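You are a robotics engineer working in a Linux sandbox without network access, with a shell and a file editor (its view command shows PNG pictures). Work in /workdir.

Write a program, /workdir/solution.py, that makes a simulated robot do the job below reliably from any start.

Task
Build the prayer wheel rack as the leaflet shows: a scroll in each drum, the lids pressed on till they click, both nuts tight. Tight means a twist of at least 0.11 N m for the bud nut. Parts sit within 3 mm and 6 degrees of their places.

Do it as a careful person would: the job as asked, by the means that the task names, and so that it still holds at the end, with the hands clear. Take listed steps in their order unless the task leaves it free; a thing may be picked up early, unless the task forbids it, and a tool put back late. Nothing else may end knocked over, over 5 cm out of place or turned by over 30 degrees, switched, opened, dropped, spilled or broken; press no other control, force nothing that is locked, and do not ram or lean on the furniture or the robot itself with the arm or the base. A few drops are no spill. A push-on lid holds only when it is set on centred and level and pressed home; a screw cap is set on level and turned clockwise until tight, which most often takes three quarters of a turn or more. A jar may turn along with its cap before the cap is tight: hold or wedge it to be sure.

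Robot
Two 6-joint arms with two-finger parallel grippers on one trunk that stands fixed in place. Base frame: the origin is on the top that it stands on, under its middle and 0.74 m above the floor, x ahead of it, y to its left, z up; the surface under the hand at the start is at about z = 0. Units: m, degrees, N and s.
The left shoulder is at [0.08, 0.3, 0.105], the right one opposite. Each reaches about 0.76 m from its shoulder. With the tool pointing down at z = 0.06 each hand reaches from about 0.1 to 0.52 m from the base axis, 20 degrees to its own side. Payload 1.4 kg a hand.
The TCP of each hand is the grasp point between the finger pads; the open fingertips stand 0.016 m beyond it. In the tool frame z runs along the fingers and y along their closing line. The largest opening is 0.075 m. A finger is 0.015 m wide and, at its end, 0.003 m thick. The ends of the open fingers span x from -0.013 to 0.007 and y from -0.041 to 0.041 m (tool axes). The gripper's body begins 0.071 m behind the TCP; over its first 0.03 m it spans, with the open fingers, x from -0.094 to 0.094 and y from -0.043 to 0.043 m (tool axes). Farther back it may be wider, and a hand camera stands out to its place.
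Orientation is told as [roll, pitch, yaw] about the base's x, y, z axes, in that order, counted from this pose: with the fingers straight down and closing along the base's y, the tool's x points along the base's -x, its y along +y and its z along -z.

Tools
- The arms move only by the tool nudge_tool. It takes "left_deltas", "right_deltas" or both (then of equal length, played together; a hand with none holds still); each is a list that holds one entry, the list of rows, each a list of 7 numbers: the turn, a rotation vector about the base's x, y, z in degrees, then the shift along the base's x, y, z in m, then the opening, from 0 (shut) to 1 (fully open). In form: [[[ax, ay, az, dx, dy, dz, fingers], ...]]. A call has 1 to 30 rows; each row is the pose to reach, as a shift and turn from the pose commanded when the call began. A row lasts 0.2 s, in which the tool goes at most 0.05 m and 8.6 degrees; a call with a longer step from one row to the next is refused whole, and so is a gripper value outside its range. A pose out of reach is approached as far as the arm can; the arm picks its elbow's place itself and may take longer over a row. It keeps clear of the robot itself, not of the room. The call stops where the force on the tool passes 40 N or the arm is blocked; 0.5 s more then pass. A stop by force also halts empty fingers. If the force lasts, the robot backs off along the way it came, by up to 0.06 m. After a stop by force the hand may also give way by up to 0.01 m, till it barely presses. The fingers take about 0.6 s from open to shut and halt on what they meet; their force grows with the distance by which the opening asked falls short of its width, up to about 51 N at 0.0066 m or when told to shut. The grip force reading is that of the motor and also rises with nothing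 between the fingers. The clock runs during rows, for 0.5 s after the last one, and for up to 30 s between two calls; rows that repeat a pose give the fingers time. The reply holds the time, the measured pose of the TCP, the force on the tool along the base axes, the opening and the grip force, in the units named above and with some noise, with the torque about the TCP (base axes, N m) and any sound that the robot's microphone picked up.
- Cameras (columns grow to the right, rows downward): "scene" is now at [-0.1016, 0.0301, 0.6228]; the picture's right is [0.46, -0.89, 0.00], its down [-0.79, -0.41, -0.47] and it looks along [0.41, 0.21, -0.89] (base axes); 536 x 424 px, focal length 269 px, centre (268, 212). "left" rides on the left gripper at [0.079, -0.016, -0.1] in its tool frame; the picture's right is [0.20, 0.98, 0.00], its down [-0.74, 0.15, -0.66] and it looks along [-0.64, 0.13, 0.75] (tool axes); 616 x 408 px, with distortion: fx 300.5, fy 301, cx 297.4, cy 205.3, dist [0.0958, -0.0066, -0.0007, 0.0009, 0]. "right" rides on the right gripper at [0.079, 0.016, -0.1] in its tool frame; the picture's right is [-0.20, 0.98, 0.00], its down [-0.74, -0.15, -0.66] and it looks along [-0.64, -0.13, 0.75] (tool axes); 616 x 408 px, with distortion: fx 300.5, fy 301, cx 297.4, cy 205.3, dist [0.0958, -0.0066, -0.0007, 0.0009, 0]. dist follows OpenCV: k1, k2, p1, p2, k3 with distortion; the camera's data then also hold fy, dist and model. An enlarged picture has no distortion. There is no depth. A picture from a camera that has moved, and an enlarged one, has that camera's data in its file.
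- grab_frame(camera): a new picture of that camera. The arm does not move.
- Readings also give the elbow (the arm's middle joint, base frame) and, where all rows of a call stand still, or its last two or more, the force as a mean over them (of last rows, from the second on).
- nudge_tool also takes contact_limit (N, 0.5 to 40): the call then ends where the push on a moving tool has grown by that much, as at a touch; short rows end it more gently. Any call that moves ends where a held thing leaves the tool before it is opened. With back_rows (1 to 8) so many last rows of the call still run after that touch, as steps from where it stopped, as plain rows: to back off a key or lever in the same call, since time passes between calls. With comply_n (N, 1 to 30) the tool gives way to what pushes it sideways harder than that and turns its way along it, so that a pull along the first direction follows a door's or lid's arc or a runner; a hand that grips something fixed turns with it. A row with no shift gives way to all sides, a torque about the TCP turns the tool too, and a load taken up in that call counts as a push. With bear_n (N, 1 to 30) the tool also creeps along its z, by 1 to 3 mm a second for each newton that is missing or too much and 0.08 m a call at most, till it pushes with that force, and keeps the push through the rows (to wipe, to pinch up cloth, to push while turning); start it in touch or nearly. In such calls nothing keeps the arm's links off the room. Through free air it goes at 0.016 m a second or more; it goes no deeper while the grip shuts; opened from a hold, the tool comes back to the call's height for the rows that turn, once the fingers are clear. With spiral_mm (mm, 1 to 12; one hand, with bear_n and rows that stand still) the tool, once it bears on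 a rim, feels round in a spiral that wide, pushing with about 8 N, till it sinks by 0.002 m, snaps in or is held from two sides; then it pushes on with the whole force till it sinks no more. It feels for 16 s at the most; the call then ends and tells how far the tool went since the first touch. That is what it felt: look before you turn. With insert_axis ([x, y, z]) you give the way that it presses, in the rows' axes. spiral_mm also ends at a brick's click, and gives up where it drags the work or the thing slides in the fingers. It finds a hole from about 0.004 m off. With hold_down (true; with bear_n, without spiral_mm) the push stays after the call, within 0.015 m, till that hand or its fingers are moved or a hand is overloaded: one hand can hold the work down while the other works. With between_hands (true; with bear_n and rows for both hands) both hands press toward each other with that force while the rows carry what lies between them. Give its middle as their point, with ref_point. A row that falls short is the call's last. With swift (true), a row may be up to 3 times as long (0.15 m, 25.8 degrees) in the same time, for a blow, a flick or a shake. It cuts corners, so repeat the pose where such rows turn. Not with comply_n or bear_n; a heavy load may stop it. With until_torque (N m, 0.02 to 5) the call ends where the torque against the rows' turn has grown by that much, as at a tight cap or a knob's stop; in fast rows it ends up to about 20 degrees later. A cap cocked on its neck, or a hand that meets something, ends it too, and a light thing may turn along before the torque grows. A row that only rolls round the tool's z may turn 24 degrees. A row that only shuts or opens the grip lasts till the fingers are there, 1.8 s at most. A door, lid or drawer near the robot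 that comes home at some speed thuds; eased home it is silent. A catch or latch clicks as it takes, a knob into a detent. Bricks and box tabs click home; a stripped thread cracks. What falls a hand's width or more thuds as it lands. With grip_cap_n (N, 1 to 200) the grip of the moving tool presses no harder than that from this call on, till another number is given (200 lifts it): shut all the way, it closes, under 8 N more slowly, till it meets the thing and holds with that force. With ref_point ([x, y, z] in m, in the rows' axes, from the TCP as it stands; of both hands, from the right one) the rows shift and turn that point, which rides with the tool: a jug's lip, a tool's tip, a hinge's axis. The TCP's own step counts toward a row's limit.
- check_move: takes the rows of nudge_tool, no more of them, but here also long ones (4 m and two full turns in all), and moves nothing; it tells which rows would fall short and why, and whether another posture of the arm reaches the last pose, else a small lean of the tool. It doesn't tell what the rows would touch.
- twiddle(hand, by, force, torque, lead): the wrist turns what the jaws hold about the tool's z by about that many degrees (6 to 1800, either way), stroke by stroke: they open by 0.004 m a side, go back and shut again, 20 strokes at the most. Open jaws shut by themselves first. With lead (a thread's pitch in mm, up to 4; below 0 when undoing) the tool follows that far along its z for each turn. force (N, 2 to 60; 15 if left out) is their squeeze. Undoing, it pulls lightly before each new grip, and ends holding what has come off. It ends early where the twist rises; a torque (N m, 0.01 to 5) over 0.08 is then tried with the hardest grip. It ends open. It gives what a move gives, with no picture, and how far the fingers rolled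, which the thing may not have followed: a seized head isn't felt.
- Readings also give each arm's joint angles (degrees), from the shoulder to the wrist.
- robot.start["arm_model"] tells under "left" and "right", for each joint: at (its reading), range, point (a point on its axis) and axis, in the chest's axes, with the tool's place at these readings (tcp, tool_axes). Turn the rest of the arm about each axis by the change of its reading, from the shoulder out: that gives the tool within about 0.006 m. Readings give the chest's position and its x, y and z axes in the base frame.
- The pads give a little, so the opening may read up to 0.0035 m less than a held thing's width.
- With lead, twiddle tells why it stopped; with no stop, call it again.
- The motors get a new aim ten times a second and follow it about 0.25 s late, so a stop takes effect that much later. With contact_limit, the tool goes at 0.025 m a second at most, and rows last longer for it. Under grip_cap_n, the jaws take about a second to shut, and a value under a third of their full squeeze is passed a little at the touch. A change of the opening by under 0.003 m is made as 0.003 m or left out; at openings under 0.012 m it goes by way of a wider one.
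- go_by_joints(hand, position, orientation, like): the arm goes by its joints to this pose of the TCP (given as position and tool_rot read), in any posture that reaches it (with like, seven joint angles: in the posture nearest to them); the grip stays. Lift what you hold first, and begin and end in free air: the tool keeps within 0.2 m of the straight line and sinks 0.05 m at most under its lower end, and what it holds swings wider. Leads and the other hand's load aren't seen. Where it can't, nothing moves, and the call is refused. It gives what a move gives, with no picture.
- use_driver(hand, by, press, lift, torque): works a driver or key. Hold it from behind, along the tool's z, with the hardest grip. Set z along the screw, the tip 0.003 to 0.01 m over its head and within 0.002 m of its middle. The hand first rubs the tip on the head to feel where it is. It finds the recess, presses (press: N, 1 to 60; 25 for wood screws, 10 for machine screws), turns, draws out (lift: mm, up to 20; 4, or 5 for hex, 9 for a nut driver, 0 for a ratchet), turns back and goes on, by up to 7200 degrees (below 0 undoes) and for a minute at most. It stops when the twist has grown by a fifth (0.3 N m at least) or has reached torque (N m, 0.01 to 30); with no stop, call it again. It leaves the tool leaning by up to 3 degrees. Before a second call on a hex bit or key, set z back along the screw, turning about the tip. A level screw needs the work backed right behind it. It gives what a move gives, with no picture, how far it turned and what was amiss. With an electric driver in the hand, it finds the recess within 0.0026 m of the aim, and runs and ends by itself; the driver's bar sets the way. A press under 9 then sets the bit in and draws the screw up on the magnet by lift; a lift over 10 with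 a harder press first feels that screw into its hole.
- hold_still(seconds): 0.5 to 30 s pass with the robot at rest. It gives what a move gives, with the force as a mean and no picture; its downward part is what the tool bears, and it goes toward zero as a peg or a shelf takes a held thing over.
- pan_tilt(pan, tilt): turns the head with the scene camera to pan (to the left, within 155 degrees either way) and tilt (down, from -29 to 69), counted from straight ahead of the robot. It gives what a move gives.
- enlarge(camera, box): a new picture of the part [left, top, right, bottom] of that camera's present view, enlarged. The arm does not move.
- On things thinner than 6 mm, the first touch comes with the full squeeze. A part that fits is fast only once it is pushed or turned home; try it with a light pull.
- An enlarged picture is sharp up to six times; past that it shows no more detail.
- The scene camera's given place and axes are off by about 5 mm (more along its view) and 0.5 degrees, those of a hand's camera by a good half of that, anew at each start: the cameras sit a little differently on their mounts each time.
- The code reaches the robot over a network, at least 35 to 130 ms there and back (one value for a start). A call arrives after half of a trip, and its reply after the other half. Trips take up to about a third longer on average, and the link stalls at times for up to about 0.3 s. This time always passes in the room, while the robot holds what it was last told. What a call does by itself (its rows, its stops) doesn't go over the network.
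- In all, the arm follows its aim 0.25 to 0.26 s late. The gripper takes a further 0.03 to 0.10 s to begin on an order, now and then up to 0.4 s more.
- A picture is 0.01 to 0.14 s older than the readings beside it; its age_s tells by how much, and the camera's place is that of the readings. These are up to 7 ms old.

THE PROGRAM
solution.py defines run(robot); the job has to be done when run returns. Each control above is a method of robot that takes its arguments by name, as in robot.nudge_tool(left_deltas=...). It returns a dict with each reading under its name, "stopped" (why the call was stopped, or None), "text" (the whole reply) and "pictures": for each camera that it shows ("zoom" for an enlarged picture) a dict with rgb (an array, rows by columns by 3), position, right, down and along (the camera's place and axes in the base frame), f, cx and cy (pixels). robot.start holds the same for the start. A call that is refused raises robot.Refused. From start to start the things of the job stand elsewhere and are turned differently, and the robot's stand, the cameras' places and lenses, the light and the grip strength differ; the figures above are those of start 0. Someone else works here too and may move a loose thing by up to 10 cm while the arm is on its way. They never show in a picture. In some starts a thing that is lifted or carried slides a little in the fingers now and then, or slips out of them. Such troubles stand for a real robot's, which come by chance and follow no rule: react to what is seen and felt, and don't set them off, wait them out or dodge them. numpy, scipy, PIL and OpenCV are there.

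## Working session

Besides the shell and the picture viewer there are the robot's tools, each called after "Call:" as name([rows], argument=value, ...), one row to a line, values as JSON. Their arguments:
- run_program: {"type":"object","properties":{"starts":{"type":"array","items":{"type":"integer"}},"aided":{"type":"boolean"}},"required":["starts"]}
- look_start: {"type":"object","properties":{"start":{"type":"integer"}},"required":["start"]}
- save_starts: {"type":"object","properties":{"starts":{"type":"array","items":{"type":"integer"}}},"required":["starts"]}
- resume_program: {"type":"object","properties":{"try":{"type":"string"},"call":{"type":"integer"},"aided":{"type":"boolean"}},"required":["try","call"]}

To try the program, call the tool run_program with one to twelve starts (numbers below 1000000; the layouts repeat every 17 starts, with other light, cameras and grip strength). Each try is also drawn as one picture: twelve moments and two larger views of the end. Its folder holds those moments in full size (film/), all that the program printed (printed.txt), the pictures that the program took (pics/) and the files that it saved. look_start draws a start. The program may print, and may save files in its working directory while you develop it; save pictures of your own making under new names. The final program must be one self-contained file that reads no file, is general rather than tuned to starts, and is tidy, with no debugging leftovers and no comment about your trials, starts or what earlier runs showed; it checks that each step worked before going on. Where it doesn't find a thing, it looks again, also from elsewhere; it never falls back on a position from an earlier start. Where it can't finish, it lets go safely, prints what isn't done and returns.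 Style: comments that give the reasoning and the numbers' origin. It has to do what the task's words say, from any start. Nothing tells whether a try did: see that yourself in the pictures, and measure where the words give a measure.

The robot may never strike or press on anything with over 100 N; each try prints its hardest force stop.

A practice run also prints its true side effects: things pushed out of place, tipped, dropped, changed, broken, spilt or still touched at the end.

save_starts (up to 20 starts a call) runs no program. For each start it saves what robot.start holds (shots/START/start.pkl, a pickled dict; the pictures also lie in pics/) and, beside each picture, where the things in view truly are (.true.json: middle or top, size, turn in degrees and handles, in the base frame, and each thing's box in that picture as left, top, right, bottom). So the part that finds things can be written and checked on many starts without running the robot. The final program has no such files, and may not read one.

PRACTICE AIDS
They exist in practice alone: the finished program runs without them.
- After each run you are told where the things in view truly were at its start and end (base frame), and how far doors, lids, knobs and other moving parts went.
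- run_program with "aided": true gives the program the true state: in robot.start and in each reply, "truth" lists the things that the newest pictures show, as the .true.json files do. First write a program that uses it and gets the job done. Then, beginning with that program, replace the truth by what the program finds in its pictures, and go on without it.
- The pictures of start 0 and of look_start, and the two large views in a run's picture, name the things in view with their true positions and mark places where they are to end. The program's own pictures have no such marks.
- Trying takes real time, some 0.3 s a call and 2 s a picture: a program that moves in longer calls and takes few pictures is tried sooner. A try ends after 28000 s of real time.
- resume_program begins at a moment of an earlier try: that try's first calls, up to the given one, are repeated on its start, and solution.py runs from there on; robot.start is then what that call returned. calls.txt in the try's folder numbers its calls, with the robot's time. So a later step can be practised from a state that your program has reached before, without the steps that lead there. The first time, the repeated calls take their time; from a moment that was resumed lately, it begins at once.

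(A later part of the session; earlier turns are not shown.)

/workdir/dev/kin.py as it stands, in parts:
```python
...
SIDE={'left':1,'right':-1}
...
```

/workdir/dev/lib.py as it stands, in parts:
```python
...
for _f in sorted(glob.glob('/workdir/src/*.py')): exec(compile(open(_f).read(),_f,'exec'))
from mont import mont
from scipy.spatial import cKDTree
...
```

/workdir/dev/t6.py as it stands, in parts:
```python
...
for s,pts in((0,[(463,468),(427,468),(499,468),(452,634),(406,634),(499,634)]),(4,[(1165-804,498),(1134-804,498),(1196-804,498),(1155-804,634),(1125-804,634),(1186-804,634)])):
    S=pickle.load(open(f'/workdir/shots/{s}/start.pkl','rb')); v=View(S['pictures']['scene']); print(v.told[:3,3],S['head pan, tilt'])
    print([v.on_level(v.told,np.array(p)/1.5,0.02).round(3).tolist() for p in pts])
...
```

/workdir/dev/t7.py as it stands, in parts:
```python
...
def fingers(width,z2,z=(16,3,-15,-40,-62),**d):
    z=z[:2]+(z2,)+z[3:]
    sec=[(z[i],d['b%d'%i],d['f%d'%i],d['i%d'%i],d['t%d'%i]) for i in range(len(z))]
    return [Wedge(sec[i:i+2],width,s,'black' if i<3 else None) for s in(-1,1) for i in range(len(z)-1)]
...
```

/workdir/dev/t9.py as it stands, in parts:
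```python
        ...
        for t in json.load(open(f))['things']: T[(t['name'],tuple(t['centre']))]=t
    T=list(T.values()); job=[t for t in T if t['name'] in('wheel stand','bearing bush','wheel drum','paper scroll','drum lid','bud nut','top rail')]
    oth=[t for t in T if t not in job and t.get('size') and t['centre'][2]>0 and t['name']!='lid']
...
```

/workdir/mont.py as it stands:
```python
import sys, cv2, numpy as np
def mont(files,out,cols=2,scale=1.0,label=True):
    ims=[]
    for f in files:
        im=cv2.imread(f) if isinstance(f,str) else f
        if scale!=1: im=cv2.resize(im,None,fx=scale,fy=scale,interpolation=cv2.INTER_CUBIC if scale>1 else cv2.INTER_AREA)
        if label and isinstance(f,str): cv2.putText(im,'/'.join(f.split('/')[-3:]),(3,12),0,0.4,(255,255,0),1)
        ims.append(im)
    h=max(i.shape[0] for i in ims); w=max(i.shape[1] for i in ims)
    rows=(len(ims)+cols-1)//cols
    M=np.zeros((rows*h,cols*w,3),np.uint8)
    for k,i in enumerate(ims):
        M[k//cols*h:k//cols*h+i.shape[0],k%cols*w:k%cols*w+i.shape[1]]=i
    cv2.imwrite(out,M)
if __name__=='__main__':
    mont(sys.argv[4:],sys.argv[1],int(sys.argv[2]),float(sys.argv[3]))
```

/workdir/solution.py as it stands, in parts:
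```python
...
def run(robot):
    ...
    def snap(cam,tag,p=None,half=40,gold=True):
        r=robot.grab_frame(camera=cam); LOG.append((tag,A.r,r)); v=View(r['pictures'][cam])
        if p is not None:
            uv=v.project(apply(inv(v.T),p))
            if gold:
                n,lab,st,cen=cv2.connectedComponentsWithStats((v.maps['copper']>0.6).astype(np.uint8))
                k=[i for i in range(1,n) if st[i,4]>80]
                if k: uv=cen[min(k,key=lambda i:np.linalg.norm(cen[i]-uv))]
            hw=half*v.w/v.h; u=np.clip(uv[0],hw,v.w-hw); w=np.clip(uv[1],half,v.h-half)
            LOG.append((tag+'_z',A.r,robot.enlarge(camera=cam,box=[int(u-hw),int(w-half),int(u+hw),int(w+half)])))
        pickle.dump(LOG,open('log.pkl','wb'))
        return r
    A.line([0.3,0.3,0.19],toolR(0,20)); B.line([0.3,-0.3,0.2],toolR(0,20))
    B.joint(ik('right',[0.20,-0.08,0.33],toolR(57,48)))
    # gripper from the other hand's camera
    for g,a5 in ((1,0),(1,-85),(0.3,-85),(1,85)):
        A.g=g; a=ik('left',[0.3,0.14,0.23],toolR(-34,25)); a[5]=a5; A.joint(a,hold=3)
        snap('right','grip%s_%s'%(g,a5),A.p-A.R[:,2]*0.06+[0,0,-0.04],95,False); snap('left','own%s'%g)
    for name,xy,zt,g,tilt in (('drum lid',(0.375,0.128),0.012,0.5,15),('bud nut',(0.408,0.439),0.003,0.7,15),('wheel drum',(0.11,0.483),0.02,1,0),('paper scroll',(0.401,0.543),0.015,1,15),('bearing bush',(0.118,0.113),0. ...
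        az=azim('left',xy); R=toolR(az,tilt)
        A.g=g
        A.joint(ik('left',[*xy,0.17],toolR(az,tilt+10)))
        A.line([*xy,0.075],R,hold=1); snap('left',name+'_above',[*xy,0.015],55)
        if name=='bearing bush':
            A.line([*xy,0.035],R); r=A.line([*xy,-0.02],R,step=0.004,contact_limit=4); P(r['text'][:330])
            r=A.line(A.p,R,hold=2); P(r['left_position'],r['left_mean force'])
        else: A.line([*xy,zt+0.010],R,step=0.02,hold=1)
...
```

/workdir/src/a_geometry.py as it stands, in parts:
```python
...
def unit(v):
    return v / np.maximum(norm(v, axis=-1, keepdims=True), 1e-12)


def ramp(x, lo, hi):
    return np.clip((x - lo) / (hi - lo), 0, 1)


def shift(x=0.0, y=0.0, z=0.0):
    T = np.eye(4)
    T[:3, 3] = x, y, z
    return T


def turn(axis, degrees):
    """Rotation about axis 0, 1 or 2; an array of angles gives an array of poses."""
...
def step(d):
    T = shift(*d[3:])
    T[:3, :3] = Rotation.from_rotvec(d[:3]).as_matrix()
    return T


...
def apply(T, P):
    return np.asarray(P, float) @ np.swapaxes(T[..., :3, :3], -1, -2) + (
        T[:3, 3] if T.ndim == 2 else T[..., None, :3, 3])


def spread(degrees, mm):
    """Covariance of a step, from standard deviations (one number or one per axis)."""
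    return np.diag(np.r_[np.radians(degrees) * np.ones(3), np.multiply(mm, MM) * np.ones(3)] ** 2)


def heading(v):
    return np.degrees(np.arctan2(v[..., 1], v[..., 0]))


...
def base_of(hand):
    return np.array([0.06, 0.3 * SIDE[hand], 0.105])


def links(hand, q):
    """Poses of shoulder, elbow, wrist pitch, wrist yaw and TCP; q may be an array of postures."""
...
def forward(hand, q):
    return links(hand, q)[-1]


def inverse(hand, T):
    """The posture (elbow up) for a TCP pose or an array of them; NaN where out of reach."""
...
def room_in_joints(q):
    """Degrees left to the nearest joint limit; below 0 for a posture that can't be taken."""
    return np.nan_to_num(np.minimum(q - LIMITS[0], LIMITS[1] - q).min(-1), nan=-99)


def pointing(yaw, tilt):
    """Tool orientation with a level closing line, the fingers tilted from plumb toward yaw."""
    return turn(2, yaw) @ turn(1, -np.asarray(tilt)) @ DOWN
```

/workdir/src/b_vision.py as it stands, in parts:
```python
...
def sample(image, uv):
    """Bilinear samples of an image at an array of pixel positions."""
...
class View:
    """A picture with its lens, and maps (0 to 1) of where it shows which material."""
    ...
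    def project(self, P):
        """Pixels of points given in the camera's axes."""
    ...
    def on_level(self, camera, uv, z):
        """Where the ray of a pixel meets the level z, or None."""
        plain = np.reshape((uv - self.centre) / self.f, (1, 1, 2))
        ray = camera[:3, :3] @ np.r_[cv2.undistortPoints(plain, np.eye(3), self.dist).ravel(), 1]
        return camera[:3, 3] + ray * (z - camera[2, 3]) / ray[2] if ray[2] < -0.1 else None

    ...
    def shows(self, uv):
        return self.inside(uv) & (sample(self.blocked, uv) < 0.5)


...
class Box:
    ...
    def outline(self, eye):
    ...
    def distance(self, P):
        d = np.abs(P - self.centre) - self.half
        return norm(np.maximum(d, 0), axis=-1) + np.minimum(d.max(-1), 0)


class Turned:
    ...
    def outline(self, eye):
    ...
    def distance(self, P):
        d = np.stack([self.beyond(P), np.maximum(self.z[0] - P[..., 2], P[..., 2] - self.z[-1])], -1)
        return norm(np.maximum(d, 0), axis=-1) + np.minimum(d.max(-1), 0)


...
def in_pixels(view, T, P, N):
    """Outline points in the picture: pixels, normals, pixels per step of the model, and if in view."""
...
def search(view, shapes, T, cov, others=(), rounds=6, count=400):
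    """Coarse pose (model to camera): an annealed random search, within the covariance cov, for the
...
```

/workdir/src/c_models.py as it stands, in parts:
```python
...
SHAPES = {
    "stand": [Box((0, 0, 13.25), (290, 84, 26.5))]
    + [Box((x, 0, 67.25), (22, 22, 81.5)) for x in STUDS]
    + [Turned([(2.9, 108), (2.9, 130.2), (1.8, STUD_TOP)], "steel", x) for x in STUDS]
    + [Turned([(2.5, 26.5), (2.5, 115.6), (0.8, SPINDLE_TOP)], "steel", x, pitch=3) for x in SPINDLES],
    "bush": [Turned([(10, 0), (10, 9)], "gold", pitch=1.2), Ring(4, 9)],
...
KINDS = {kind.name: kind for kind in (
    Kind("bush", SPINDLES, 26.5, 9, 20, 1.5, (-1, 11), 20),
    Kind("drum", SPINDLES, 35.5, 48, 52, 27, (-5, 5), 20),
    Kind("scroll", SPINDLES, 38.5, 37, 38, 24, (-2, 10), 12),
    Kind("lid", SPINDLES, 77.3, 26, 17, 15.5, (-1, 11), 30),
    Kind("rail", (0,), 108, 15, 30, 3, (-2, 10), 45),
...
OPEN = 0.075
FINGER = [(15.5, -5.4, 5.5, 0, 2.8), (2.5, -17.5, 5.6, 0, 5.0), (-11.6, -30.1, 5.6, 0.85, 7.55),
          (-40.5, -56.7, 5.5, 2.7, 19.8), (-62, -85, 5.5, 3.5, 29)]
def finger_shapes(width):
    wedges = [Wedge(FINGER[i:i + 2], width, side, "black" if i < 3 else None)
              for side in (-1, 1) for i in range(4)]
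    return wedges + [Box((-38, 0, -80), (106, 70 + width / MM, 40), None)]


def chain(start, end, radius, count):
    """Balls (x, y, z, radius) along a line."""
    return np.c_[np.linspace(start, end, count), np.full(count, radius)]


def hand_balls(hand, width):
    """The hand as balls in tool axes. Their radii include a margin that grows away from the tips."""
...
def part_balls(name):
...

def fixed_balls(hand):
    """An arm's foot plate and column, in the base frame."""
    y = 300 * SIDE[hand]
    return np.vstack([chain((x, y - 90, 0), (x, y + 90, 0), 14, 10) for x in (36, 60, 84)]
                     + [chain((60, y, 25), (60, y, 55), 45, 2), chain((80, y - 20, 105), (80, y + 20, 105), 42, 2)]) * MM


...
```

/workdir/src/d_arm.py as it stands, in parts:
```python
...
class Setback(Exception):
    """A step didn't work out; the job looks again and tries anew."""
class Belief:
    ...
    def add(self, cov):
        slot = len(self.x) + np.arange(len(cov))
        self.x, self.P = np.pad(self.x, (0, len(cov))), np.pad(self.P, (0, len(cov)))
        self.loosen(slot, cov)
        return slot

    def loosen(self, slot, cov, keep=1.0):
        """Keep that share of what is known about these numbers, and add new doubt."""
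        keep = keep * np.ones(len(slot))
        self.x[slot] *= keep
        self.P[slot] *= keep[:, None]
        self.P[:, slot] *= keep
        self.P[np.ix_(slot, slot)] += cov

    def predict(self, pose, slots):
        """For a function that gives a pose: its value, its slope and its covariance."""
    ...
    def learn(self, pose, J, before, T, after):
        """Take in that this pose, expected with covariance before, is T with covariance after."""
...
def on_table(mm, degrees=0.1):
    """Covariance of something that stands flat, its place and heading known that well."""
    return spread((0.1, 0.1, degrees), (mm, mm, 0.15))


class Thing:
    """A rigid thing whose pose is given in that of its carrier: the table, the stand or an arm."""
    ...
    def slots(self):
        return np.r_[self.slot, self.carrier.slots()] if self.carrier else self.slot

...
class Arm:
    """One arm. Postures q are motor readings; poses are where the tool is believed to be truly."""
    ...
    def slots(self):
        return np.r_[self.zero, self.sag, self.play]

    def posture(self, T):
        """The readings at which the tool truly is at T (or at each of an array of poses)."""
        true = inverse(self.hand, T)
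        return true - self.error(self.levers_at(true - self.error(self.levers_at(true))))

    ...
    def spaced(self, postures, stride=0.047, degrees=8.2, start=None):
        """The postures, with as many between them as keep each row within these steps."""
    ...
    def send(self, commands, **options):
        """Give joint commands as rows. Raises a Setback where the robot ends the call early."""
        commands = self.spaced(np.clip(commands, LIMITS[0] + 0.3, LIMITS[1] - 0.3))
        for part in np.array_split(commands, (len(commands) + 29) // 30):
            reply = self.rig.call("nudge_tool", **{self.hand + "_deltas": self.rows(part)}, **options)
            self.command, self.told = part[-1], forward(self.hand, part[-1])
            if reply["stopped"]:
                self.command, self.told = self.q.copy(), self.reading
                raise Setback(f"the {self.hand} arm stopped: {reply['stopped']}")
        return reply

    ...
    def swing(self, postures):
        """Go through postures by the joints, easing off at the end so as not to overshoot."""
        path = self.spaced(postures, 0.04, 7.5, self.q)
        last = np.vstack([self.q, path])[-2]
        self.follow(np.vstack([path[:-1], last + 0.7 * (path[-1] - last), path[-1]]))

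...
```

```bash
cd /workdir; python - <<'E'
s=open('src/c_models.py').read()
a=s.index('def fixed_balls')
s=s[:a]+'''FOOT_PLATES = [Box((60, y, 6), (74, 202, 12)) for y in (-300, 300)]
# The arms' columns, and the head's post, which leans back from its foot at the origin.
FIXED_BALLS = np.vstack([chain((60, y, 25), (70, y, 105), 50, 3) for y in (-300, 300)]
                        + [chain((0, 0, 50), (-120, 0, 440), 27, 14), [(0, 0, 0, 55)]]) * MM


def link_balls(hand, q):
    """Balls for the upper arm (the first six), forearm and wrist; q may be an array of postures."""
    shoulder, elbow, pitch, yaw, tool = links(hand, q)
    pieces = [(shoulder, chain((0, 0, 45), (0, 0, 264), 44, 6)), (elbow, chain((-55, 0, 14), (-40, 0, 75), 48, 2)),
              (elbow, chain((-32, 0, 120), (0, 0, 252), 38, 4)), (yaw, chain((0, 0, 0), (0, 0, 0), 40, 1))]
    return np.concatenate([carried(T, balls * MM) for T, balls in pieces], -2)


def carried(T, balls):
    points = apply(T, balls[:, :3])
    return np.concatenate([points, np.broadcast_to(balls[:, 3:], points.shape[:-1] + (1,))], -1)
'''
open('src/c_models.py','w').write(s)
E
cat > src/e_world.py <<'E'


# ---------------------------------------------------------------------------------------------
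# Looking: finding the things, keeping track of them, and mapping what else stands on the table
# ---------------------------------------------------------------------------------------------

CELL = 0.01
GRID = np.stack([*np.meshgrid(np.arange(-0.35, 0.95, CELL), np.arange(-1.1, 1.1, CELL), indexing="ij"),
                 np.zeros((130, 220))], -1)
ROUND = ("bush", "nut", "scroll", "lid", "drum")


def from_bases(P):
    """Distance on the table to the nearer arm's base."""
    return np.hypot(P[..., 0] - 0.06, np.abs(P[..., 1]) - 0.3)


def disc(radius):
    return cv2.getStructuringElement(cv2.MORPH_ELLIPSE, (2 * int(radius) + 1,) * 2)


def silhouette(view, shapes, T):
    mask = np.zeros(view.size[::-1], np.uint8)
    for shape in shapes:
        points = apply(T, shape.outline(inv(T)[:3, 3])[0])
        points = points[points[:, 2] > 0.02]
        if len(points) > 2:
            uv = np.clip(view.project(points), -3000, 3000)
            cv2.fillConvexPoly(mask, cv2.convexHull(np.round(uv).astype(np.int32)), 1)
    return mask


class Rig:
    """The robot with what is known about it and about the table."""

    def __init__(self, robot):
        self.robot, self.belief = robot, Belief()
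        self.arms = [Arm(self, hand) for hand in SIDE]
        self.head_mount = self.belief.add(spread(0.5, (5, 5, 8)))
        self.pan = None
        self.stand, self.things = None, []
        self.bare, self.covered = np.zeros((2,) + GRID.shape[:2], bool)
        self.map_clutter()

    def call(self, name, **arguments):
        reply = getattr(self.robot, name)(**arguments)
        count_call(name, reply)  #DEV
        for arm in self.arms:
            arm.take(reply)
        return reply

    def loose(self, name=None):
        return [t for t in self.things if t.kind and not t.carrier and name in (None, t.name)]

    def picture(self, arm=None, box=None):
        """A view from that arm's camera (or the scene camera). It holds until the robot moves."""
        name = arm.hand if arm else "scene"
        view = View(self.call("enlarge", camera=name, box=box)["pictures"]["zoom"] if box else
                    self.call("grab_frame", camera=name)["pictures"][name])
        view.arm, x = arm, lambda: self.belief.x
        if arm:
            view.slots = np.r_[arm.slots(), arm.mount]
            view.camera = lambda: arm.pose() @ arm.lens @ step(x()[arm.mount])
        else:
            view.slots, view.camera = self.head_mount, lambda: view.told @ step(x()[self.head_mount])
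        balls = [FIXED_BALLS] + [a.balls() if a is not arm else link_balls(a.hand, a.true(a.q))[:6] for a in self.arms]
        balls = carried(inv(view.camera()), np.vstack(balls))
        for (u, v), (_, _, depth, radius) in zip(view.project(balls[:, :3]), balls):
            if depth > 1.5 * radius and abs(u) + abs(v) < 5000:
                cv2.circle(view.blocked, (int(u), int(v)), int(view.f[0] * radius / depth), 1.0, -1)
        return view

    def closer(self, view, point, size):
        """The view enlarged to that far round a point, or the view itself where that gains little."""
        p = apply(inv(view.camera()), point)
        half = np.maximum(view.f[1] * size * norm(p) / p[2] ** 2 / view.size[1], 1 / 12) * view.size
        if p[2] < 0.05 or half[0] > 0.3 * view.size[0]:
            return view
        middle = np.clip(view.project(p), half + 1, view.size - half - 1)
        return self.picture(view.arm, [int(v) for v in np.r_[middle - half, middle + half]])

    def screens(self, view, T, size, but=None):
        """What may hide something of that size at T before the camera."""
        to_camera, found = inv(view.camera()), []
        for thing in self.things:
            pose = to_camera @ thing.pose()
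            apart = norm(unit(pose[:3, 3]) - unit(T[:3, 3]))
            if thing is not but and apart < 1.2 * (size / norm(T[:3, 3]) + thing.size / norm(pose[:3, 3])):
                found.append((pose, thing.shapes))
        if view.arm:
            found.append((to_camera @ view.arm.pose(), finger_shapes(view.arm.width)))
        return found

    def measure(self, view, shapes, pose, slots, others, doubt=0.0):
        """Fit shapes to a view near where they are expected. Returns what Belief.learn takes, or None."""
        prior, J, cov = self.belief.predict(pose, slots)
        cov = cov + doubt
        best = fit(view, shapes, search(view, shapes, prior, 2 * cov, others), prior, cov, others)
        if best[2] < 0.7:  # the coarse search can be led astray by neighbours of the same colour
            best = max(best, fit(view, shapes, prior, prior, cov, others), key=lambda f: f[2])
        T, after, share, count = best
        d = gap(prior, T)
        good = share > 0.5 and count >= 20 and d @ inv(cov) @ d < 36
        show_fit(view, shapes, prior, T, others, cov, after, share, count, good)  #DEV
        return (pose, J, cov, T, after) if good else None

    def observe(self, view, thing, *doubts):
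        """Find a thing in a view, allowing in turn for its having shifted by each of the doubts."""
        def pose():
            return inv(view.camera()) @ thing.pose()

        others = self.screens(view, pose(), thing.size, thing)
        for doubt in doubts or (0.0,):
            found = self.measure(view, thing.shapes, pose, np.r_[view.slots, thing.slots()], others, doubt)
            if found:
                self.belief.loosen(thing.slot, doubt)
                self.belief.learn(*found)
                return True
        return False

    def observe_fingers(self, view):
        """The fingers in their own camera's picture tell how the camera sits on the hand."""
        arm = view.arm
        found = self.measure(view, finger_shapes(arm.width), lambda: inv(view.camera()) @ arm.pose(), arm.mount, ())
        if found:
            self.belief.learn(*found)

    def explained(self, view, margin=3 * MM):
        """The pixels taken up by the robot and by the things already known, with a margin."""
        to_camera, mask = inv(view.camera()), view.blocked > 0
        for thing in self.things + [view.arm] * bool(view.arm):
            T = to_camera @ thing.pose()
            if T[2, 3] > 0.03:
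                shapes = finger_shapes(thing.width) if thing is view.arm else thing.shapes
                mask |= cv2.dilate(silhouette(view, shapes, T), disc(1.5 + view.f[0] * margin / T[2, 3])) > 0
        return mask

    def likeness(self, view, shapes, pose, cov):
        """How well a model, searched for near a pose, matches: its score (0 if it doesn't) and pose."""
        camera = view.camera()
        prior = inv(camera) @ pose
        others = self.screens(view, prior, 0.16 if shapes[0].colour == "red" else 0.06)
        T, _, share, count = fit(view, shapes, search(view, shapes, prior, cov, others, count=240), prior, cov, others)
        body = silhouette(view, [s for s in shapes if s.colour != "steel"], T)
        rim = cv2.dilate(body, disc(2 + view.f[0] * 4 * MM / T[2, 3])) > cv2.dilate(body, disc(1))
        body, rim = (body > 0) & view.fresh, rim & view.fresh
        if share < 0.45 or count < 0.55 * len(outline(shapes, T)[0]) or not body.any() or not rim.any():
            return 0, None
        material = view.maps[shapes[0].colour]
        fill, spill, wood = material[body].mean(), material[rim].mean(), view.maps["wood"][rim].mean()
        log("  like", [k for k in SHAPES if SHAPES[k] is shapes], (camera @ T)[:3, 3], "share %.2f fill %.2f spill %.2f wood %.2f" % (share, fill, spill, wood))  #DEV
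        # A part is filled with its material and has table round it; the leaflet's drawings have paper.
        return (share + fill - 2 * spill if fill > 0.7 and spill < 0.35 and wood > 0.3 else 0), camera @ T

    def adopt(self, view, name, pose):
        flat = shift(*pose[:2, 3]) @ turn(2, heading(pose[:3, 0]))
        thing = Thing(self.belief, name, flat, on_table(15, 0.1 if name in ROUND else 3))
        if self.observe(view, thing):
            self.things.append(thing)
            self.stand = thing if name == "stand" else self.stand
            log("found", name, thing.pose()[:3, 3], heading(thing.pose()[:3, 0]))  #DEV
            return True
        return False

    def find_lacquered(self, view, name):
        """Look for the stand or the rail: the red as seen from above is matched with a rectangle."""
        base = SHAPES[name][0]
        uv = view.project(apply(inv(view.camera()), GRID.reshape(-1, 3) + 1.5 * base.half[2] * UP))
        shown = view.inside(uv) & (sample((~self.explained(view)).astype(np.float32), uv) > 0.5)
        red = ((2 * sample(view.maps["red"], uv) - 1) * shown).reshape(GRID.shape[:2]).astype(np.float32)
        offsets, yaws, scores = np.mgrid[-20:21, -20:21].transpose(1, 2, 0) * CELL, np.arange(0, 180, 4), []
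        for yaw in yaws:
            beyond = (np.abs(offsets @ turn(2, yaw)[:2, :2]) - base.half[:2]).max(-1)
            inner, band = ramp(beyond, CELL / 2, -CELL / 2), (beyond > CELL) & (beyond < 3 * CELL)
            scores.append(cv2.filter2D(red, -1, inner / inner.sum() - 0.5 * band / band.sum()))
        scores = np.array(scores) * (from_bases(GRID) < 0.8)
        for _ in range(3):
            k, i, j = np.unravel_index(scores.argmax(), scores.shape)
            if scores[k, i, j] < 0.4:
                break
            close = self.closer(view, GRID[i, j] + 0.03 * UP, 0.2)
            close.fresh = ~self.explained(close)
            score, pose = self.likeness(close, SHAPES[name], shift(*GRID[i, j]) @ turn(2, yaws[k]),
                                        spread((0.7, 0.7, 4), (25, 15, 6)))
            if score and self.adopt(close, name, pose):
                return
            scores[:, norm(GRID - GRID[i, j], axis=-1) < 0.06] = 0

    def scan(self, view):
        """Bring the list of things in line with a view: drop what has gone, add what is new."""
        to_camera = inv(view.camera())
        for part in self.loose():
            T = to_camera @ part.pose()
            P = outline(part.shapes, T, self.screens(view, T, part.size, part))[0]
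            points = apply(T, 0.6 * P + 0.2 * part.kind.height * UP)
            uv = view.project(points)
            uv = uv[view.shows(uv) & (points[:, 2] > 0.05)]
            if len(uv) > 0.7 * len(outline(part.shapes, T)[0]):
                slack = disc(view.f[0] * 6 * MM / T[2, 3])
                if sample(cv2.dilate(view.maps[part.shapes[0].colour], slack), uv).mean() < 0.25:
                    log("gone", part.name, part.pose()[:3, 3])  #DEV
                    self.things.remove(part)
        for name in ("stand", "rail"):
            if not any(t.name == name for t in self.things) and (self.stand or name == "stand"):
                self.find_lacquered(view, name)
        tried = []
        while True:
            brass = ((view.maps["copper"] > 0.3) & ~self.explained(view)).astype(np.uint8)
            _, _, stats, middles = cv2.connectedComponentsWithStats(brass)
            for area, middle in sorted(zip(stats[1:, 4], map(tuple, middles[1:])), reverse=True):
                point = view.on_level(view.camera(), np.array(middle), 0.012)
                if point is None or from_bases(point) > 0.85 or any(norm(point - p) < 0.012 for p in tried):
                    continue
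                # A bush, the smallest part, shows some 300 square mm; the largest about ten times that.
                if 80 < area * (apply(to_camera, point)[2] / view.f[0] / MM) ** 2 < 12000 and area >= 3:
                    tried.append(point)
                    if self.identify(self.closer(view, point, 0.06), point):
                        break
            else:
                return

    def identify(self, view, point):
        """Try each kind of round part at a spot of brass colour, and adopt the best that matches."""
        view.fresh, eye, matches = ~self.explained(view, MM), view.camera()[:3, 3], []
        for name in ROUND:
            centre = eye + (point - eye) * (eye[2] - KINDS[name].height / 2) / (eye[2] - point[2])
            matches.append((*self.likeness(view, SHAPES[name], shift(*centre[:2]),
                                           spread((0.7, 0.7, 0.1), (10, 10, 2))), name))
        score, pose, name = max(matches, key=lambda match: match[0])
        return score > 1.0 and self.adopt(view, name, pose)

    def note_table(self, view):
        """Note where a view shows bare table, and where something that isn't of the job covers it."""
        points = apply(inv(view.camera()), GRID)
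        uv = view.project(points)
        near = cv2.dilate(self.explained(view, 8 * MM).astype(np.uint8), disc(0.03 * view.f[0]))
        shown = view.inside(uv) & (points[..., 2] > 0.05)
        wood = sample(view.maps["wood"], uv) > 0.5
        self.bare |= shown & wood
        self.covered |= shown & ~wood & (sample(near, uv) == 0)
        self.map_clutter()

    def map_clutter(self):
        """Signed distance to the nearest patch that was never seen bare (jars, leaflet, walls)."""
        clutter = cv2.morphologyEx((self.covered & ~self.bare).astype(np.uint8), cv2.MORPH_OPEN, disc(1))
        clutter = cv2.morphologyEx(clutter, cv2.MORPH_CLOSE, disc(2))
        outside, inside = (np.minimum(cv2.distanceTransform(m, cv2.DIST_L2, 5), 50) for m in (1 - clutter, clutter))
        self.clutter = (outside - inside) * CELL - CELL

    def from_clutter(self, P):
        """Clearance of points from the clutter. Its height isn't seen: it is taken to be a jar's at
        the edge, and to rise steeply behind that, as the leaflet does."""
        d = sample(self.clutter, (P[..., 1::-1] - GRID[0, 0, 1::-1]) / CELL)
        return np.maximum(d, P[..., 2] - np.clip(0.115 - 3 * (d + 0.03), 0.115, 0.3))

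    def overview(self, pan):
        """The scene camera's view at that pan, tilted so as to take in 0.1 to 1 m from the post."""
        if pan != self.pan:
            self.call("pan_tilt", pan=pan, tilt=58)
            self.pan = pan
        return self.picture()

    def survey(self):
        for pan in (60, 0, -60)[::1 if self.pan == 60 else -1]:
            view = self.overview(pan)
            self.scan(view)
            if self.stand:
                self.note_table(view)
E
python - <<'E'
s=open('/workdir/src/d_arm.py').read()
s=s.replace('''    def posture(self, T):''','''    def balls(self):
        return np.vstack([link_balls(self.hand, self.true(self.q)),
                          carried(self.pose(), hand_balls(self.hand, self.width))])

    def posture(self, T):''')
open('/workdir/src/d_arm.py','w').write(s)
E
cat > src/f_plan.py <<'E'


# ---------------------------------------------------------------------------------------------
# Planning: which arm takes a part at which angle, and by which way it gets there
# ---------------------------------------------------------------------------------------------

YAWS = np.arange(0, 360, 12)
TILTS = (-36, -24, -12, 0, 10, 20, 30, 40, 48, 55)
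DROPS = np.array([0, 4, 8, 12, 16, 20, 24, 28, 33, 40]) * MM


def apart(A, B):
    """For each set of balls in A, its least clearance from the balls B."""
    d = norm(A[..., :, None, :3] - B[..., None, :, :3], axis=-1) - A[..., :, None, 3] - B[..., None, :, 3]
    return d.min((-1, -2))


def room(rig, arm, Q, width, load=None, skip=None):
    """For each posture, the least clearance of arm, hand and load (balls in tool axes) from all else."""
    if not len(Q):
        return np.zeros(0)
    true = arm.true(Q)
    tool, limbs = forward(arm.hand, true), link_balls(arm.hand, true)
    balls = hand_balls(arm.hand, width)
    balls = balls if load is None else np.vstack([balls, load])
    hand = carried(tool, balls)
    both = np.concatenate([hand, limbs[:, 6:]], 1)
    P, r = both[..., :3], both[..., 3]
    d = np.minimum(rig.from_clutter(P), P[..., 2] + 0.012 * (r < 3.5 * MM)) - r  # tips may skim the table
    solids = [(t.pose(), t.shapes, t.size) for t in rig.things if t is not skip and t.carrier is not arm]
    for pose, shapes, size in solids + [(np.eye(4), FOOT_PLATES, 0.42)]:
        near = norm(P - pose[:3, 3], axis=-1) - r < size + 0.05
        near &= P[..., 2] - r < pose[2, 3] + (0.06 if shapes is FOOT_PLATES else 0.18)
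        local = apply(inv(pose), P[near])
        d[near] = np.minimum(d[near], np.min([s.distance(local) for s in shapes], 0) - r[near])
    other = next(a for a in rig.arms if a is not arm).balls()
    other = np.vstack([other[:13], other[13::10] + [0, 0, 0, 0.02], FIXED_BALLS])
    other = other[norm(other[:, None, :3] - tool[:, :3, 3], axis=-1).min(1) < 0.35]
    least = np.minimum(d.min(1), apart(hand[:, ::2], limbs[:, :5]))
    return np.minimum(least, apart(both, other)) if len(other) else least


def lifted(arm, T, height):
    """Poses that far above T. Where the wrist can't keep the orientation up there, it leans outward."""
    out = shift(z=height) @ T
    about = turn(2, heading(T[..., :3, 3] - base_of(arm.hand)))
    for lean in (4, 8, 14, 22, 32):
        short = room_in_joints(arm.posture(out)) < 3
        if not short.any():
            break
        leaning = about @ turn(1, -lean) @ inv(about) @ T
        leaning[..., :3, 3] = out[..., :3, 3]
        out = np.where(short[..., None, None], leaning, out)
    return out


def grasp(kind, tilt, along=0.0):
    """The tool's pose in an upright part's axes. The tips' lowest corner is at the kind's height."""
    R = pointing(0, tilt)
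    lowest = apply(R, np.array([[FINGER[0][1], 0, FINGER[0][0]], [FINGER[0][2], 0, FINGER[0][0]]]) * MM)[:, 2].min()
    pad = apply(R, kind.pad)
    return shift(along - pad[0], 0, kind.low - lowest) @ R


def grasps(kind):
    """The ways to hold a kind of part, each with a cost: 20 degrees of tilt set the pads plumb."""
    alongs = (0, -0.03, 0.03) if kind.name == "rail" else (0,)
    return [(grasp(kind, tilt, along), ((tilt - 18) / 35) ** 2 + 30 * abs(along))
            for tilt in TILTS for along in alongs]


def headings(kind):
    return turn(2, (0, 180) if kind.name == "rail" else YAWS)


def open_width(kind):
    return min(kind.width + 0.022, OPEN)


def posture_cost(Q):
    """Far from the joints' limits and with a straight wrist is best; infinite where out of reach."""
    margin = room_in_joints(Q)
    cost = 2 * np.exp(-np.maximum(margin, 0) / 5) + (Q[..., 4] / 50) ** 2 + (Q[..., 5] / 130) ** 2
    return np.where(margin > 2, cost, np.inf)


def tightness(clearance):
    return np.where(clearance > 0, 3 * np.exp(-np.maximum(clearance, 0) / 0.005), np.inf)


def table_costs(rig, arm, kind, poses, skip=None, load=None):
    """What it costs to come down to each of these tool poses on the table with open fingers."""
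    flat = poses.reshape(-1, 4, 4)
    Q = arm.posture(flat)
    cost = posture_cost(Q)
    fine = np.flatnonzero(np.isfinite(cost))
    top = arm.posture(lifted(arm, flat[fine], 0.06))
    fine, top = fine[room_in_joints(top) > 2], top[room_in_joints(top) > 2]
    total = np.full(len(flat), np.inf)
    total[fine] = cost[fine] + tightness(np.minimum(room(rig, arm, Q[fine], open_width(kind), load, skip),
                                                    room(rig, arm, top, open_width(kind), load, skip)))
    return total.reshape(poses.shape[:-2])


def seat_costs(rig, arm, kind, poses):
    """For tool poses that hold a part on its seat: the cost, and how far above the seat the hand has
    to let go. Only bush, drum and scroll may slide the rest of the way."""
    flat, rise = poses.reshape(-1, 4, 4), kind.tip - kind.seat
    cost = posture_cost(arm.posture(shift(z=rise + 0.008) @ flat))
    total, drop = np.full(len(flat), np.inf), np.zeros(len(flat))
    for height in DROPS if kind.name in ("bush", "drum", "scroll") else DROPS[:1]:
        fine = np.flatnonzero(cost + 60 * height < total)
        Q = arm.posture(shift(z=height) @ flat[fine])
        fine, Q = fine[room_in_joints(Q) > 2], Q[room_in_joints(Q) > 2]
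        here = cost[fine] + 60 * height + 0.5 * tightness(room(rig, arm, Q, kind.width + 0.007) - MM)
        drop[fine[here < total[fine]]] = height
        total[fine] = np.minimum(total[fine], here)
    return total.reshape(poses.shape[:-2]), drop.reshape(poses.shape[:-2])


def free_spots(rig, part):
    """Poses on bare table between the arms where a part can be set down to be taken anew."""
    known = np.array([t.pose()[:2, 3] for t in rig.things] + [base_of(hand)[:2] for hand in SIDE], np.float32)
    hull, outline_balls, found = cv2.convexHull(known), part_balls(part.name), []
    bare = cv2.erode(cv2.morphologyEx(rig.bare.astype(np.uint8), cv2.MORPH_CLOSE, disc(4)), disc(3))
    yaws = range(0, 180, 30) if part.name == "rail" else (0,)
    for x, y, yaw in itertools.product(np.arange(0.12, 0.44, 0.03), np.arange(-0.24, 0.25, 0.03), yaws):
        T = shift(x, y) @ turn(2, yaw)
        P = apply(T, outline_balls[:, :3])
        if cv2.pointPolygonTest(hull, (x, y), True) > -0.05 and sample(bare, (P[:, 1::-1] - GRID[0, 0, 1::-1]) / CELL).all():
            found.append((T, P))
    P = np.array([P for _, P in found]).reshape(len(found), -1, 3)
    gaps = [s.distance(apply(inv(t.pose()), P)).min(1) for t in rig.things if t is not part for s in t.shapes[:1]]
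    gaps += [s.distance(P).min(1) for s in FOOT_PLATES] + [rig.from_clutter(P).min(1)]
    score = np.minimum(np.min(gaps, 0), 0.06) - 0.1 * np.array([abs(T[1, 3]) + abs(T[0, 3] - 0.25) for T, _ in found])
    spots = []
    for i in np.argsort(-score):
        if np.min(gaps, 0)[i] > 0.02 and all(norm(found[i][0] - T) > 0.07 for T in spots) and len(spots) < 8:
            spots.append(found[i][0])
    return spots


def choose_grasp(rig, part, seat):
    """The arm and tool pose to take a part with, and the spot to hand it on at if that is needed."""
    kind = part.kind
    holds, liking = map(np.array, zip(*grasps(kind)))

    def all_ways(pose):
        return pose @ headings(kind) @ holds[:, None]

    def on_table_at(pose):
        return np.array([table_costs(rig, arm, kind, all_ways(pose), part) for arm in rig.arms])

    take = on_table_at(part.pose()) + liking[:, None]
    give = np.array([seat_costs(rig, arm, kind, all_ways(seat))[0].min(1) for arm in rig.arms])
    options, RELAY = [(take + give[..., None], None)], 3.0  # setting down on the way costs that much
    if options[0][0].min() > take.min() + (give + liking).min() + RELAY:
        for spot in free_spots(rig, part):
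            there = on_table_at(spot).min(2)
            options.append((take + there[..., None] + (there + liking + give).min() + RELAY, spot))
    costs, spot = min(options, key=lambda option: option[0].min())
    a, g, h = np.unravel_index(costs.argmin(), costs.shape)
    log("plan", part.name, part.pose()[:3, 3], rig.arms[a].hand, "grasp", g, "cost %.2f take %.2f give %.2f" % (costs.min(), take.min(), give.min()), None if spot is None else spot[:2, 3])  #DEV
    return costs.min(), rig.arms[a], all_ways(part.pose())[g, h], spot


def tucked(arm, base):
    """A posture drawn in toward the arm's base, the fingertips well above the stand and the jars."""
    place = shift(*base_of(arm.hand)[:2]) @ turn(2, base) @ shift(0.23, 0, 0.21)
    return inverse(arm.hand, place @ pointing(0, 22))


def travel(rig, arm, goal):
    """Go to a posture by the way that best combines shortness and clearance."""
    load = carried(arm.load.local(), part_balls(arm.load.name)) if arm.load else None
    escapes = []
    for q in (arm.q, goal):
        T = forward(arm.hand, arm.true(q))
        high, home = arm.posture(lifted(arm, T, max(0.19 - T[2, 3], 0.02))), tucked(arm, q[0])
        escapes.append([[], [home]] + [[high], [high, home]] * bool(room_in_joints(high) > 2))
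    ways = [out + back[::-1] + [goal] for out in escapes[0] for back in escapes[1]]
    paths = [arm.spaced(way, 0.025, 10, arm.q) for way in ways]
    clear = np.split(room(rig, arm, np.vstack(paths), max(arm.width, arm.opening * OPEN), load),
                     np.cumsum([len(path) for path in paths])[:-1])
    costs = [0.04 * len(c) + np.exp(-np.maximum(c, -0.03) / 0.012).sum() + 30 * (c.min() < 0) for c in clear]
    best = int(np.argmin(costs))
    log("travel", arm.hand, "way", best, "of", len(ways), "rows", len(paths[best]), "room %.3f" % clear[best].min(), goal)  #DEV
    if clear[best].min() < min(room(rig, arm, arm.q[None], arm.width, load)[0], 0) - 0.004:
        raise Setback(f"no clear way for the {arm.hand} arm")
    arm.swing(ways[best])


def park(rig, arm, outward=60):
    goal = tucked(arm, outward * SIDE[arm.hand])
    if np.abs(arm.q - goal).max() > 3:
        travel(rig, arm, goal)


def outlooks(rig, arm, point, distances, margin):
    """Postures from which the hand's camera sees a point above the fingers in its picture."""
    aims = [apply(arm.lens, d * unit(np.array([0, -0.3, 1]))) for d in distances]
    poses = np.array([shift(*point) @ pointing(YAWS, tilt) @ shift(*-aim)
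                      for tilt in range(-30, 50, 10) for aim in aims]).reshape(-1, 4, 4)
    Q = arm.posture(poses)
    Q = Q[(room_in_joints(Q) > 5) & (np.abs(Q[:, 4]) < 45) & (np.abs(Q[:, 0]) < 110)]
    return Q[room(rig, arm, Q, OPEN) > margin]
E
cat > src/g_job.py <<'E'


# ---------------------------------------------------------------------------------------------
# The job
# ---------------------------------------------------------------------------------------------

NUDGED, SHOVED = on_table(4, 1.5), on_table(40, 10)


def prepare(rig):
    """Draw the arms in, find the things, and learn each arm's errors by looking at the stand."""
    for arm in rig.arms:
        view = rig.picture(arm)
        rig.observe_fingers(view)
        start = arm.pose()
        arm.swing([arm.posture(lifted(arm, shift(*-0.08 * (start[:3, 3] - base_of(arm.hand))) @ start, 0.05)),
                   tucked(arm, arm.q[0]), tucked(arm, 60 * SIDE[arm.hand])])
    rig.survey()
    if not rig.stand:
        raise Setback("the stand wasn't found")
    for arm in rig.arms:
        visited = []
        for margin in (0.07, 0.05, 0.04, 0.04):
            Q = outlooks(rig, arm, apply(rig.stand.pose(), 0.05 * UP), (0.26, 0.33, 0.42, 0.52), margin)
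            novelty = np.min([norm(Q - q, axis=1) for q in visited], 0) if visited else -norm(Q - tucked(arm, 0), axis=1)
            visited.append(Q[np.argmax(np.minimum(novelty, 70) - 0.1 * norm(Q - arm.q, axis=1))])
            travel(rig, arm, visited[-1])
            view = rig.picture(arm)
            rig.observe_fingers(view)
            rig.observe(view, rig.stand)
            report(rig, arm)  #DEV
        rig.survey() if arm is rig.arms[0] else None
        park(rig, arm)


def run(robot):
    rig = Rig(robot)
    prepare(rig)
    report(rig)  #DEV
E
cat > dev/hooks.py <<'E'
import pickle as _pk, os as _os, time as _time
np.set_printoptions(linewidth=250,precision=3,suppress=True)
class DEV: f=None; calls=0; clock=0; truth=[]; n=0; pic=0; t0=_time.time(); quiet=False
def log(*a):
    if DEV.quiet: return
    if DEV.f is None: DEV.f=open('log.txt','w')
    print('%4d %6.1f'%(DEV.calls,DEV.clock),*[np.array2string(x,precision=4 if np.abs(x).max()<1 and x.shape==(3,) else 2,separator=' ',max_line_width=300) if isinstance(x,np.ndarray) and x.size else x for x in a],file=DEV.f,flush=True)
def count_call(name,reply):
    DEV.calls+=1; DEV.clock=reply['clock']
    if reply.get('truth'): DEV.truth=reply['truth']
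    t=reply['text']
    if reply['stopped'] or name not in('nudge_tool','grab_frame','enlarge','pan_tilt') or 'sound' in t.lower() or 'hear' in t.lower() or 'microphone' in t.lower(): log('TEXT',name,' | '.join(l for l in t.split('\n') if not l.startswith(('left_','right_','chest','clock','head pan')))[:700])
NAMES={'stand':'wheel stand','bush':'bearing bush','drum':'wheel drum','scroll':'paper scroll','lid':'drum lid','rail':'top rail','nut':'bud nut'}
def report(rig,arm=None):
    x=rig.belief.x
    if arm: log('calib',arm.hand,'zero',x[arm.zero],'sag',x[arm.sag],'play',x[arm.play],'mount',x[arm.mount]*np.r_[[57.3]*3,[1000]*3]); return
    for t in rig.things: log('thing',t.name,t.pose()[:3,3],round(float(heading(t.pose()[:3,0])),1),type(t.carrier).__name__)
    im=np.dstack([rig.bare*120,rig.bare*120,rig.covered*120+(rig.clutter<0)*130]).astype(np.uint8)
    for t in rig.things: cv2.circle(im,tuple(int(v) for v in (t.pose()[1::-1,3]-GRID[0,0,1::-1])/CELL),2,(0,255,0),-1)
    cv2.imwrite('map.png',cv2.resize(im[::-1,::-1],None,fx=3,fy=3,interpolation=0))
def show_fit(view,shapes,prior,T,others,cov,after,share,count,good):
    name=([k for k in SHAPES if SHAPES[k] is shapes]+['fingers'])[0]; d=gap(prior,T)
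    log('fit',name,view.arm.hand if view.arm else 'scene','OK' if good else 'BAD','share %.2f n %d maha %.1f'%(share,count,d@inv(cov)@d),'d',d*np.r_[[57.3]*3,[1000]*3],'sd',np.sqrt(np.diag(after))[3:]*1000)
    if name=='fingers' and good or DEV.quiet: return
    if not hasattr(view,'im'): view.im=cv2.resize(cv2.cvtColor(view.picture['rgb'],cv2.COLOR_RGB2BGR),None,fx=1.5,fy=1.5,interpolation=cv2.INTER_CUBIC); view.no=DEV.calls; cv2.putText(view.im,str(view.no),(5,20),0,0.7,(255,255,0),2)
    P,M,C=outline(shapes,T,others); uv,n,g,ok=in_pixels(view,T,P,M)
    for p in uv[ok]: cv2.circle(view.im,tuple(int(x) for x in np.round(((p+.5)*1.5-.5)*8)),6,(0,255,0) if good else (255,0,255),-1,cv2.LINE_AA,3)
    _os.makedirs('fits',exist_ok=True); cv2.imwrite('fits/%04d.jpg'%view.no,view.im)
    if view.arm:
        DEV.n+=1; pic=dict(view.picture); pic['rgb']=cv2.imencode('.png',pic['rgb'])[1] if not good or share<0.65 or DEV.n%4==0 else None
        if pic['rgb'] is not None: _pk.dump((pic,name,prior,T,cov,[(p,([k for k in SHAPES if SHAPES[k] is s]+[view.arm.width])[0]) for p,s in others],share,good),open('fits/%04d_%s_%d.pkl'%(view.no,name,DEV.n),'wb'))
E
cat > build.py <<'E'
import glob,sys,re
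src=''.join(open(f).read() for f in sorted(glob.glob('/workdir/src/*.py')))
if 'final' in sys.argv: src=''.join(l for l in src.splitlines(True) if not l.rstrip().endswith('#DEV'))
else: src+='\n\n'+open('/workdir/dev/hooks.py').read()+''.join('\n'+open('/workdir/dev/'+f).read() for f in sys.argv[1:])
compile(src,'solution.py','exec'); open('/workdir/solution.py','w').write(src); print(src.count('\n'),'lines')
E
sed -i "s#^from mont import mont#exec(open('/workdir/dev/hooks.py').read())\nfrom mont import mont#" dev/lib.py; python build.py; df -h /workdir | tail -1
```

```text
1315 lines
/dev/vda        252G  1.7G   80G   2% /
```

Call:
run_program(starts=[1], aided=true)

```text
start 1: the program crashed; ended at 0 s after 1 calls; force stops 0; side effects: none; picture: runs/009_start1/film.png
truly, at the start (base frame, m): wheel stand middle [0.276, 0.07, 0.066], turned -90.0 degrees; wheel drum middle [0.201, 0.335, 0.024], turned -49.0 degrees; paper scroll middle [0.401, 0.543, 0.019], turned 147.0 degrees; bearing bush middle [0.118, 0.113, 0.005], turned 10.0 degrees; wheel drum middle [0.11, 0.483, 0.024], turned 135.0 degrees; paper scroll middle [0.273, -0.276, 0.019], turned 119.0 degrees; bearing bush middle [0.126, -0.015, 0.005], turned -129.0 degrees; wheel drum middle [0.198, -0.161, 0.024], turned 4.0 degrees; paper scroll middle [0.202, -0.349, 0.019], turned 65.0 degrees; top rail middle [0.195, 0.059, 0.008], turned -89.0 degrees; drum lid middle [0.375, 0.128, 0.013], turned -180.0 degrees; drum lid middle [0.334, -0.166, 0.013], turned -34.0 degrees; drum lid middle [0.517, -0.254, 0.013], turned -170.0 degrees; bud nut middle [0.408, 0.439, 0.014], turned -23.0 degrees; bud nut middle [0.403, -0.193, 0.014], turned -98.0 degrees; lid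 middle [0.545, -0.53, 0.104], turned -90.0 degrees
truly, at the end (base frame, m): wheel stand middle [0.276, 0.07, 0.066], turned -90.0 degrees; wheel drum middle [0.201, 0.335, 0.024], turned -49.0 degrees; paper scroll middle [0.401, 0.543, 0.019], turned 147.0 degrees; bearing bush middle [0.118, 0.113, 0.005], turned 10.0 degrees; wheel drum middle [0.11, 0.483, 0.024], turned 135.0 degrees; paper scroll middle [0.273, -0.276, 0.019], turned 119.0 degrees; bearing bush middle [0.126, -0.015, 0.005], turned -129.0 degrees; wheel drum middle [0.198, -0.161, 0.024], turned 4.0 degrees; paper scroll middle [0.202, -0.349, 0.019], turned 65.0 degrees; top rail middle [0.195, 0.059, 0.008], turned -89.0 degrees; drum lid middle [0.375, 0.128, 0.013], turned -180.0 degrees; drum lid middle [0.334, -0.166, 0.013], turned -34.0 degrees; drum lid middle [0.517, -0.254, 0.013], turned -170.0 degrees; bud nut middle [0.408, 0.439, 0.014], turned -23.0 degrees; bud nut middle [0.403, -0.193, 0.014], turned -98.0 degrees; lid middle [0.545, -0.53, 0.104], turned -90.0 degrees
Traceback (most recent call last):
  File "solution.py", line 1281, in run
    prepare(rig)
    ~~~~~~~^^^^^
  File "solution.py", line 1256, in prepare
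    view = rig.picture(arm)
  File "solution.py", line 828, in picture
    self.call("grab_frame", camera=name)["pictures"][name])
    ~~~~~~~~~^^^^^^^^^^^^^^^^^^^^^^^^^^^
  File "solution.py", line 816, in call
    count_call(name, reply)  #DEV
    ~~~~~~~~~~^^^^^^^^^^^^^
  File "solution.py", line 1293, in count_call
    DEV.calls+=1; DEV.clock=reply['clock']
                            ~~~~~^^^^^^^^^
KeyError: 'clock'
```

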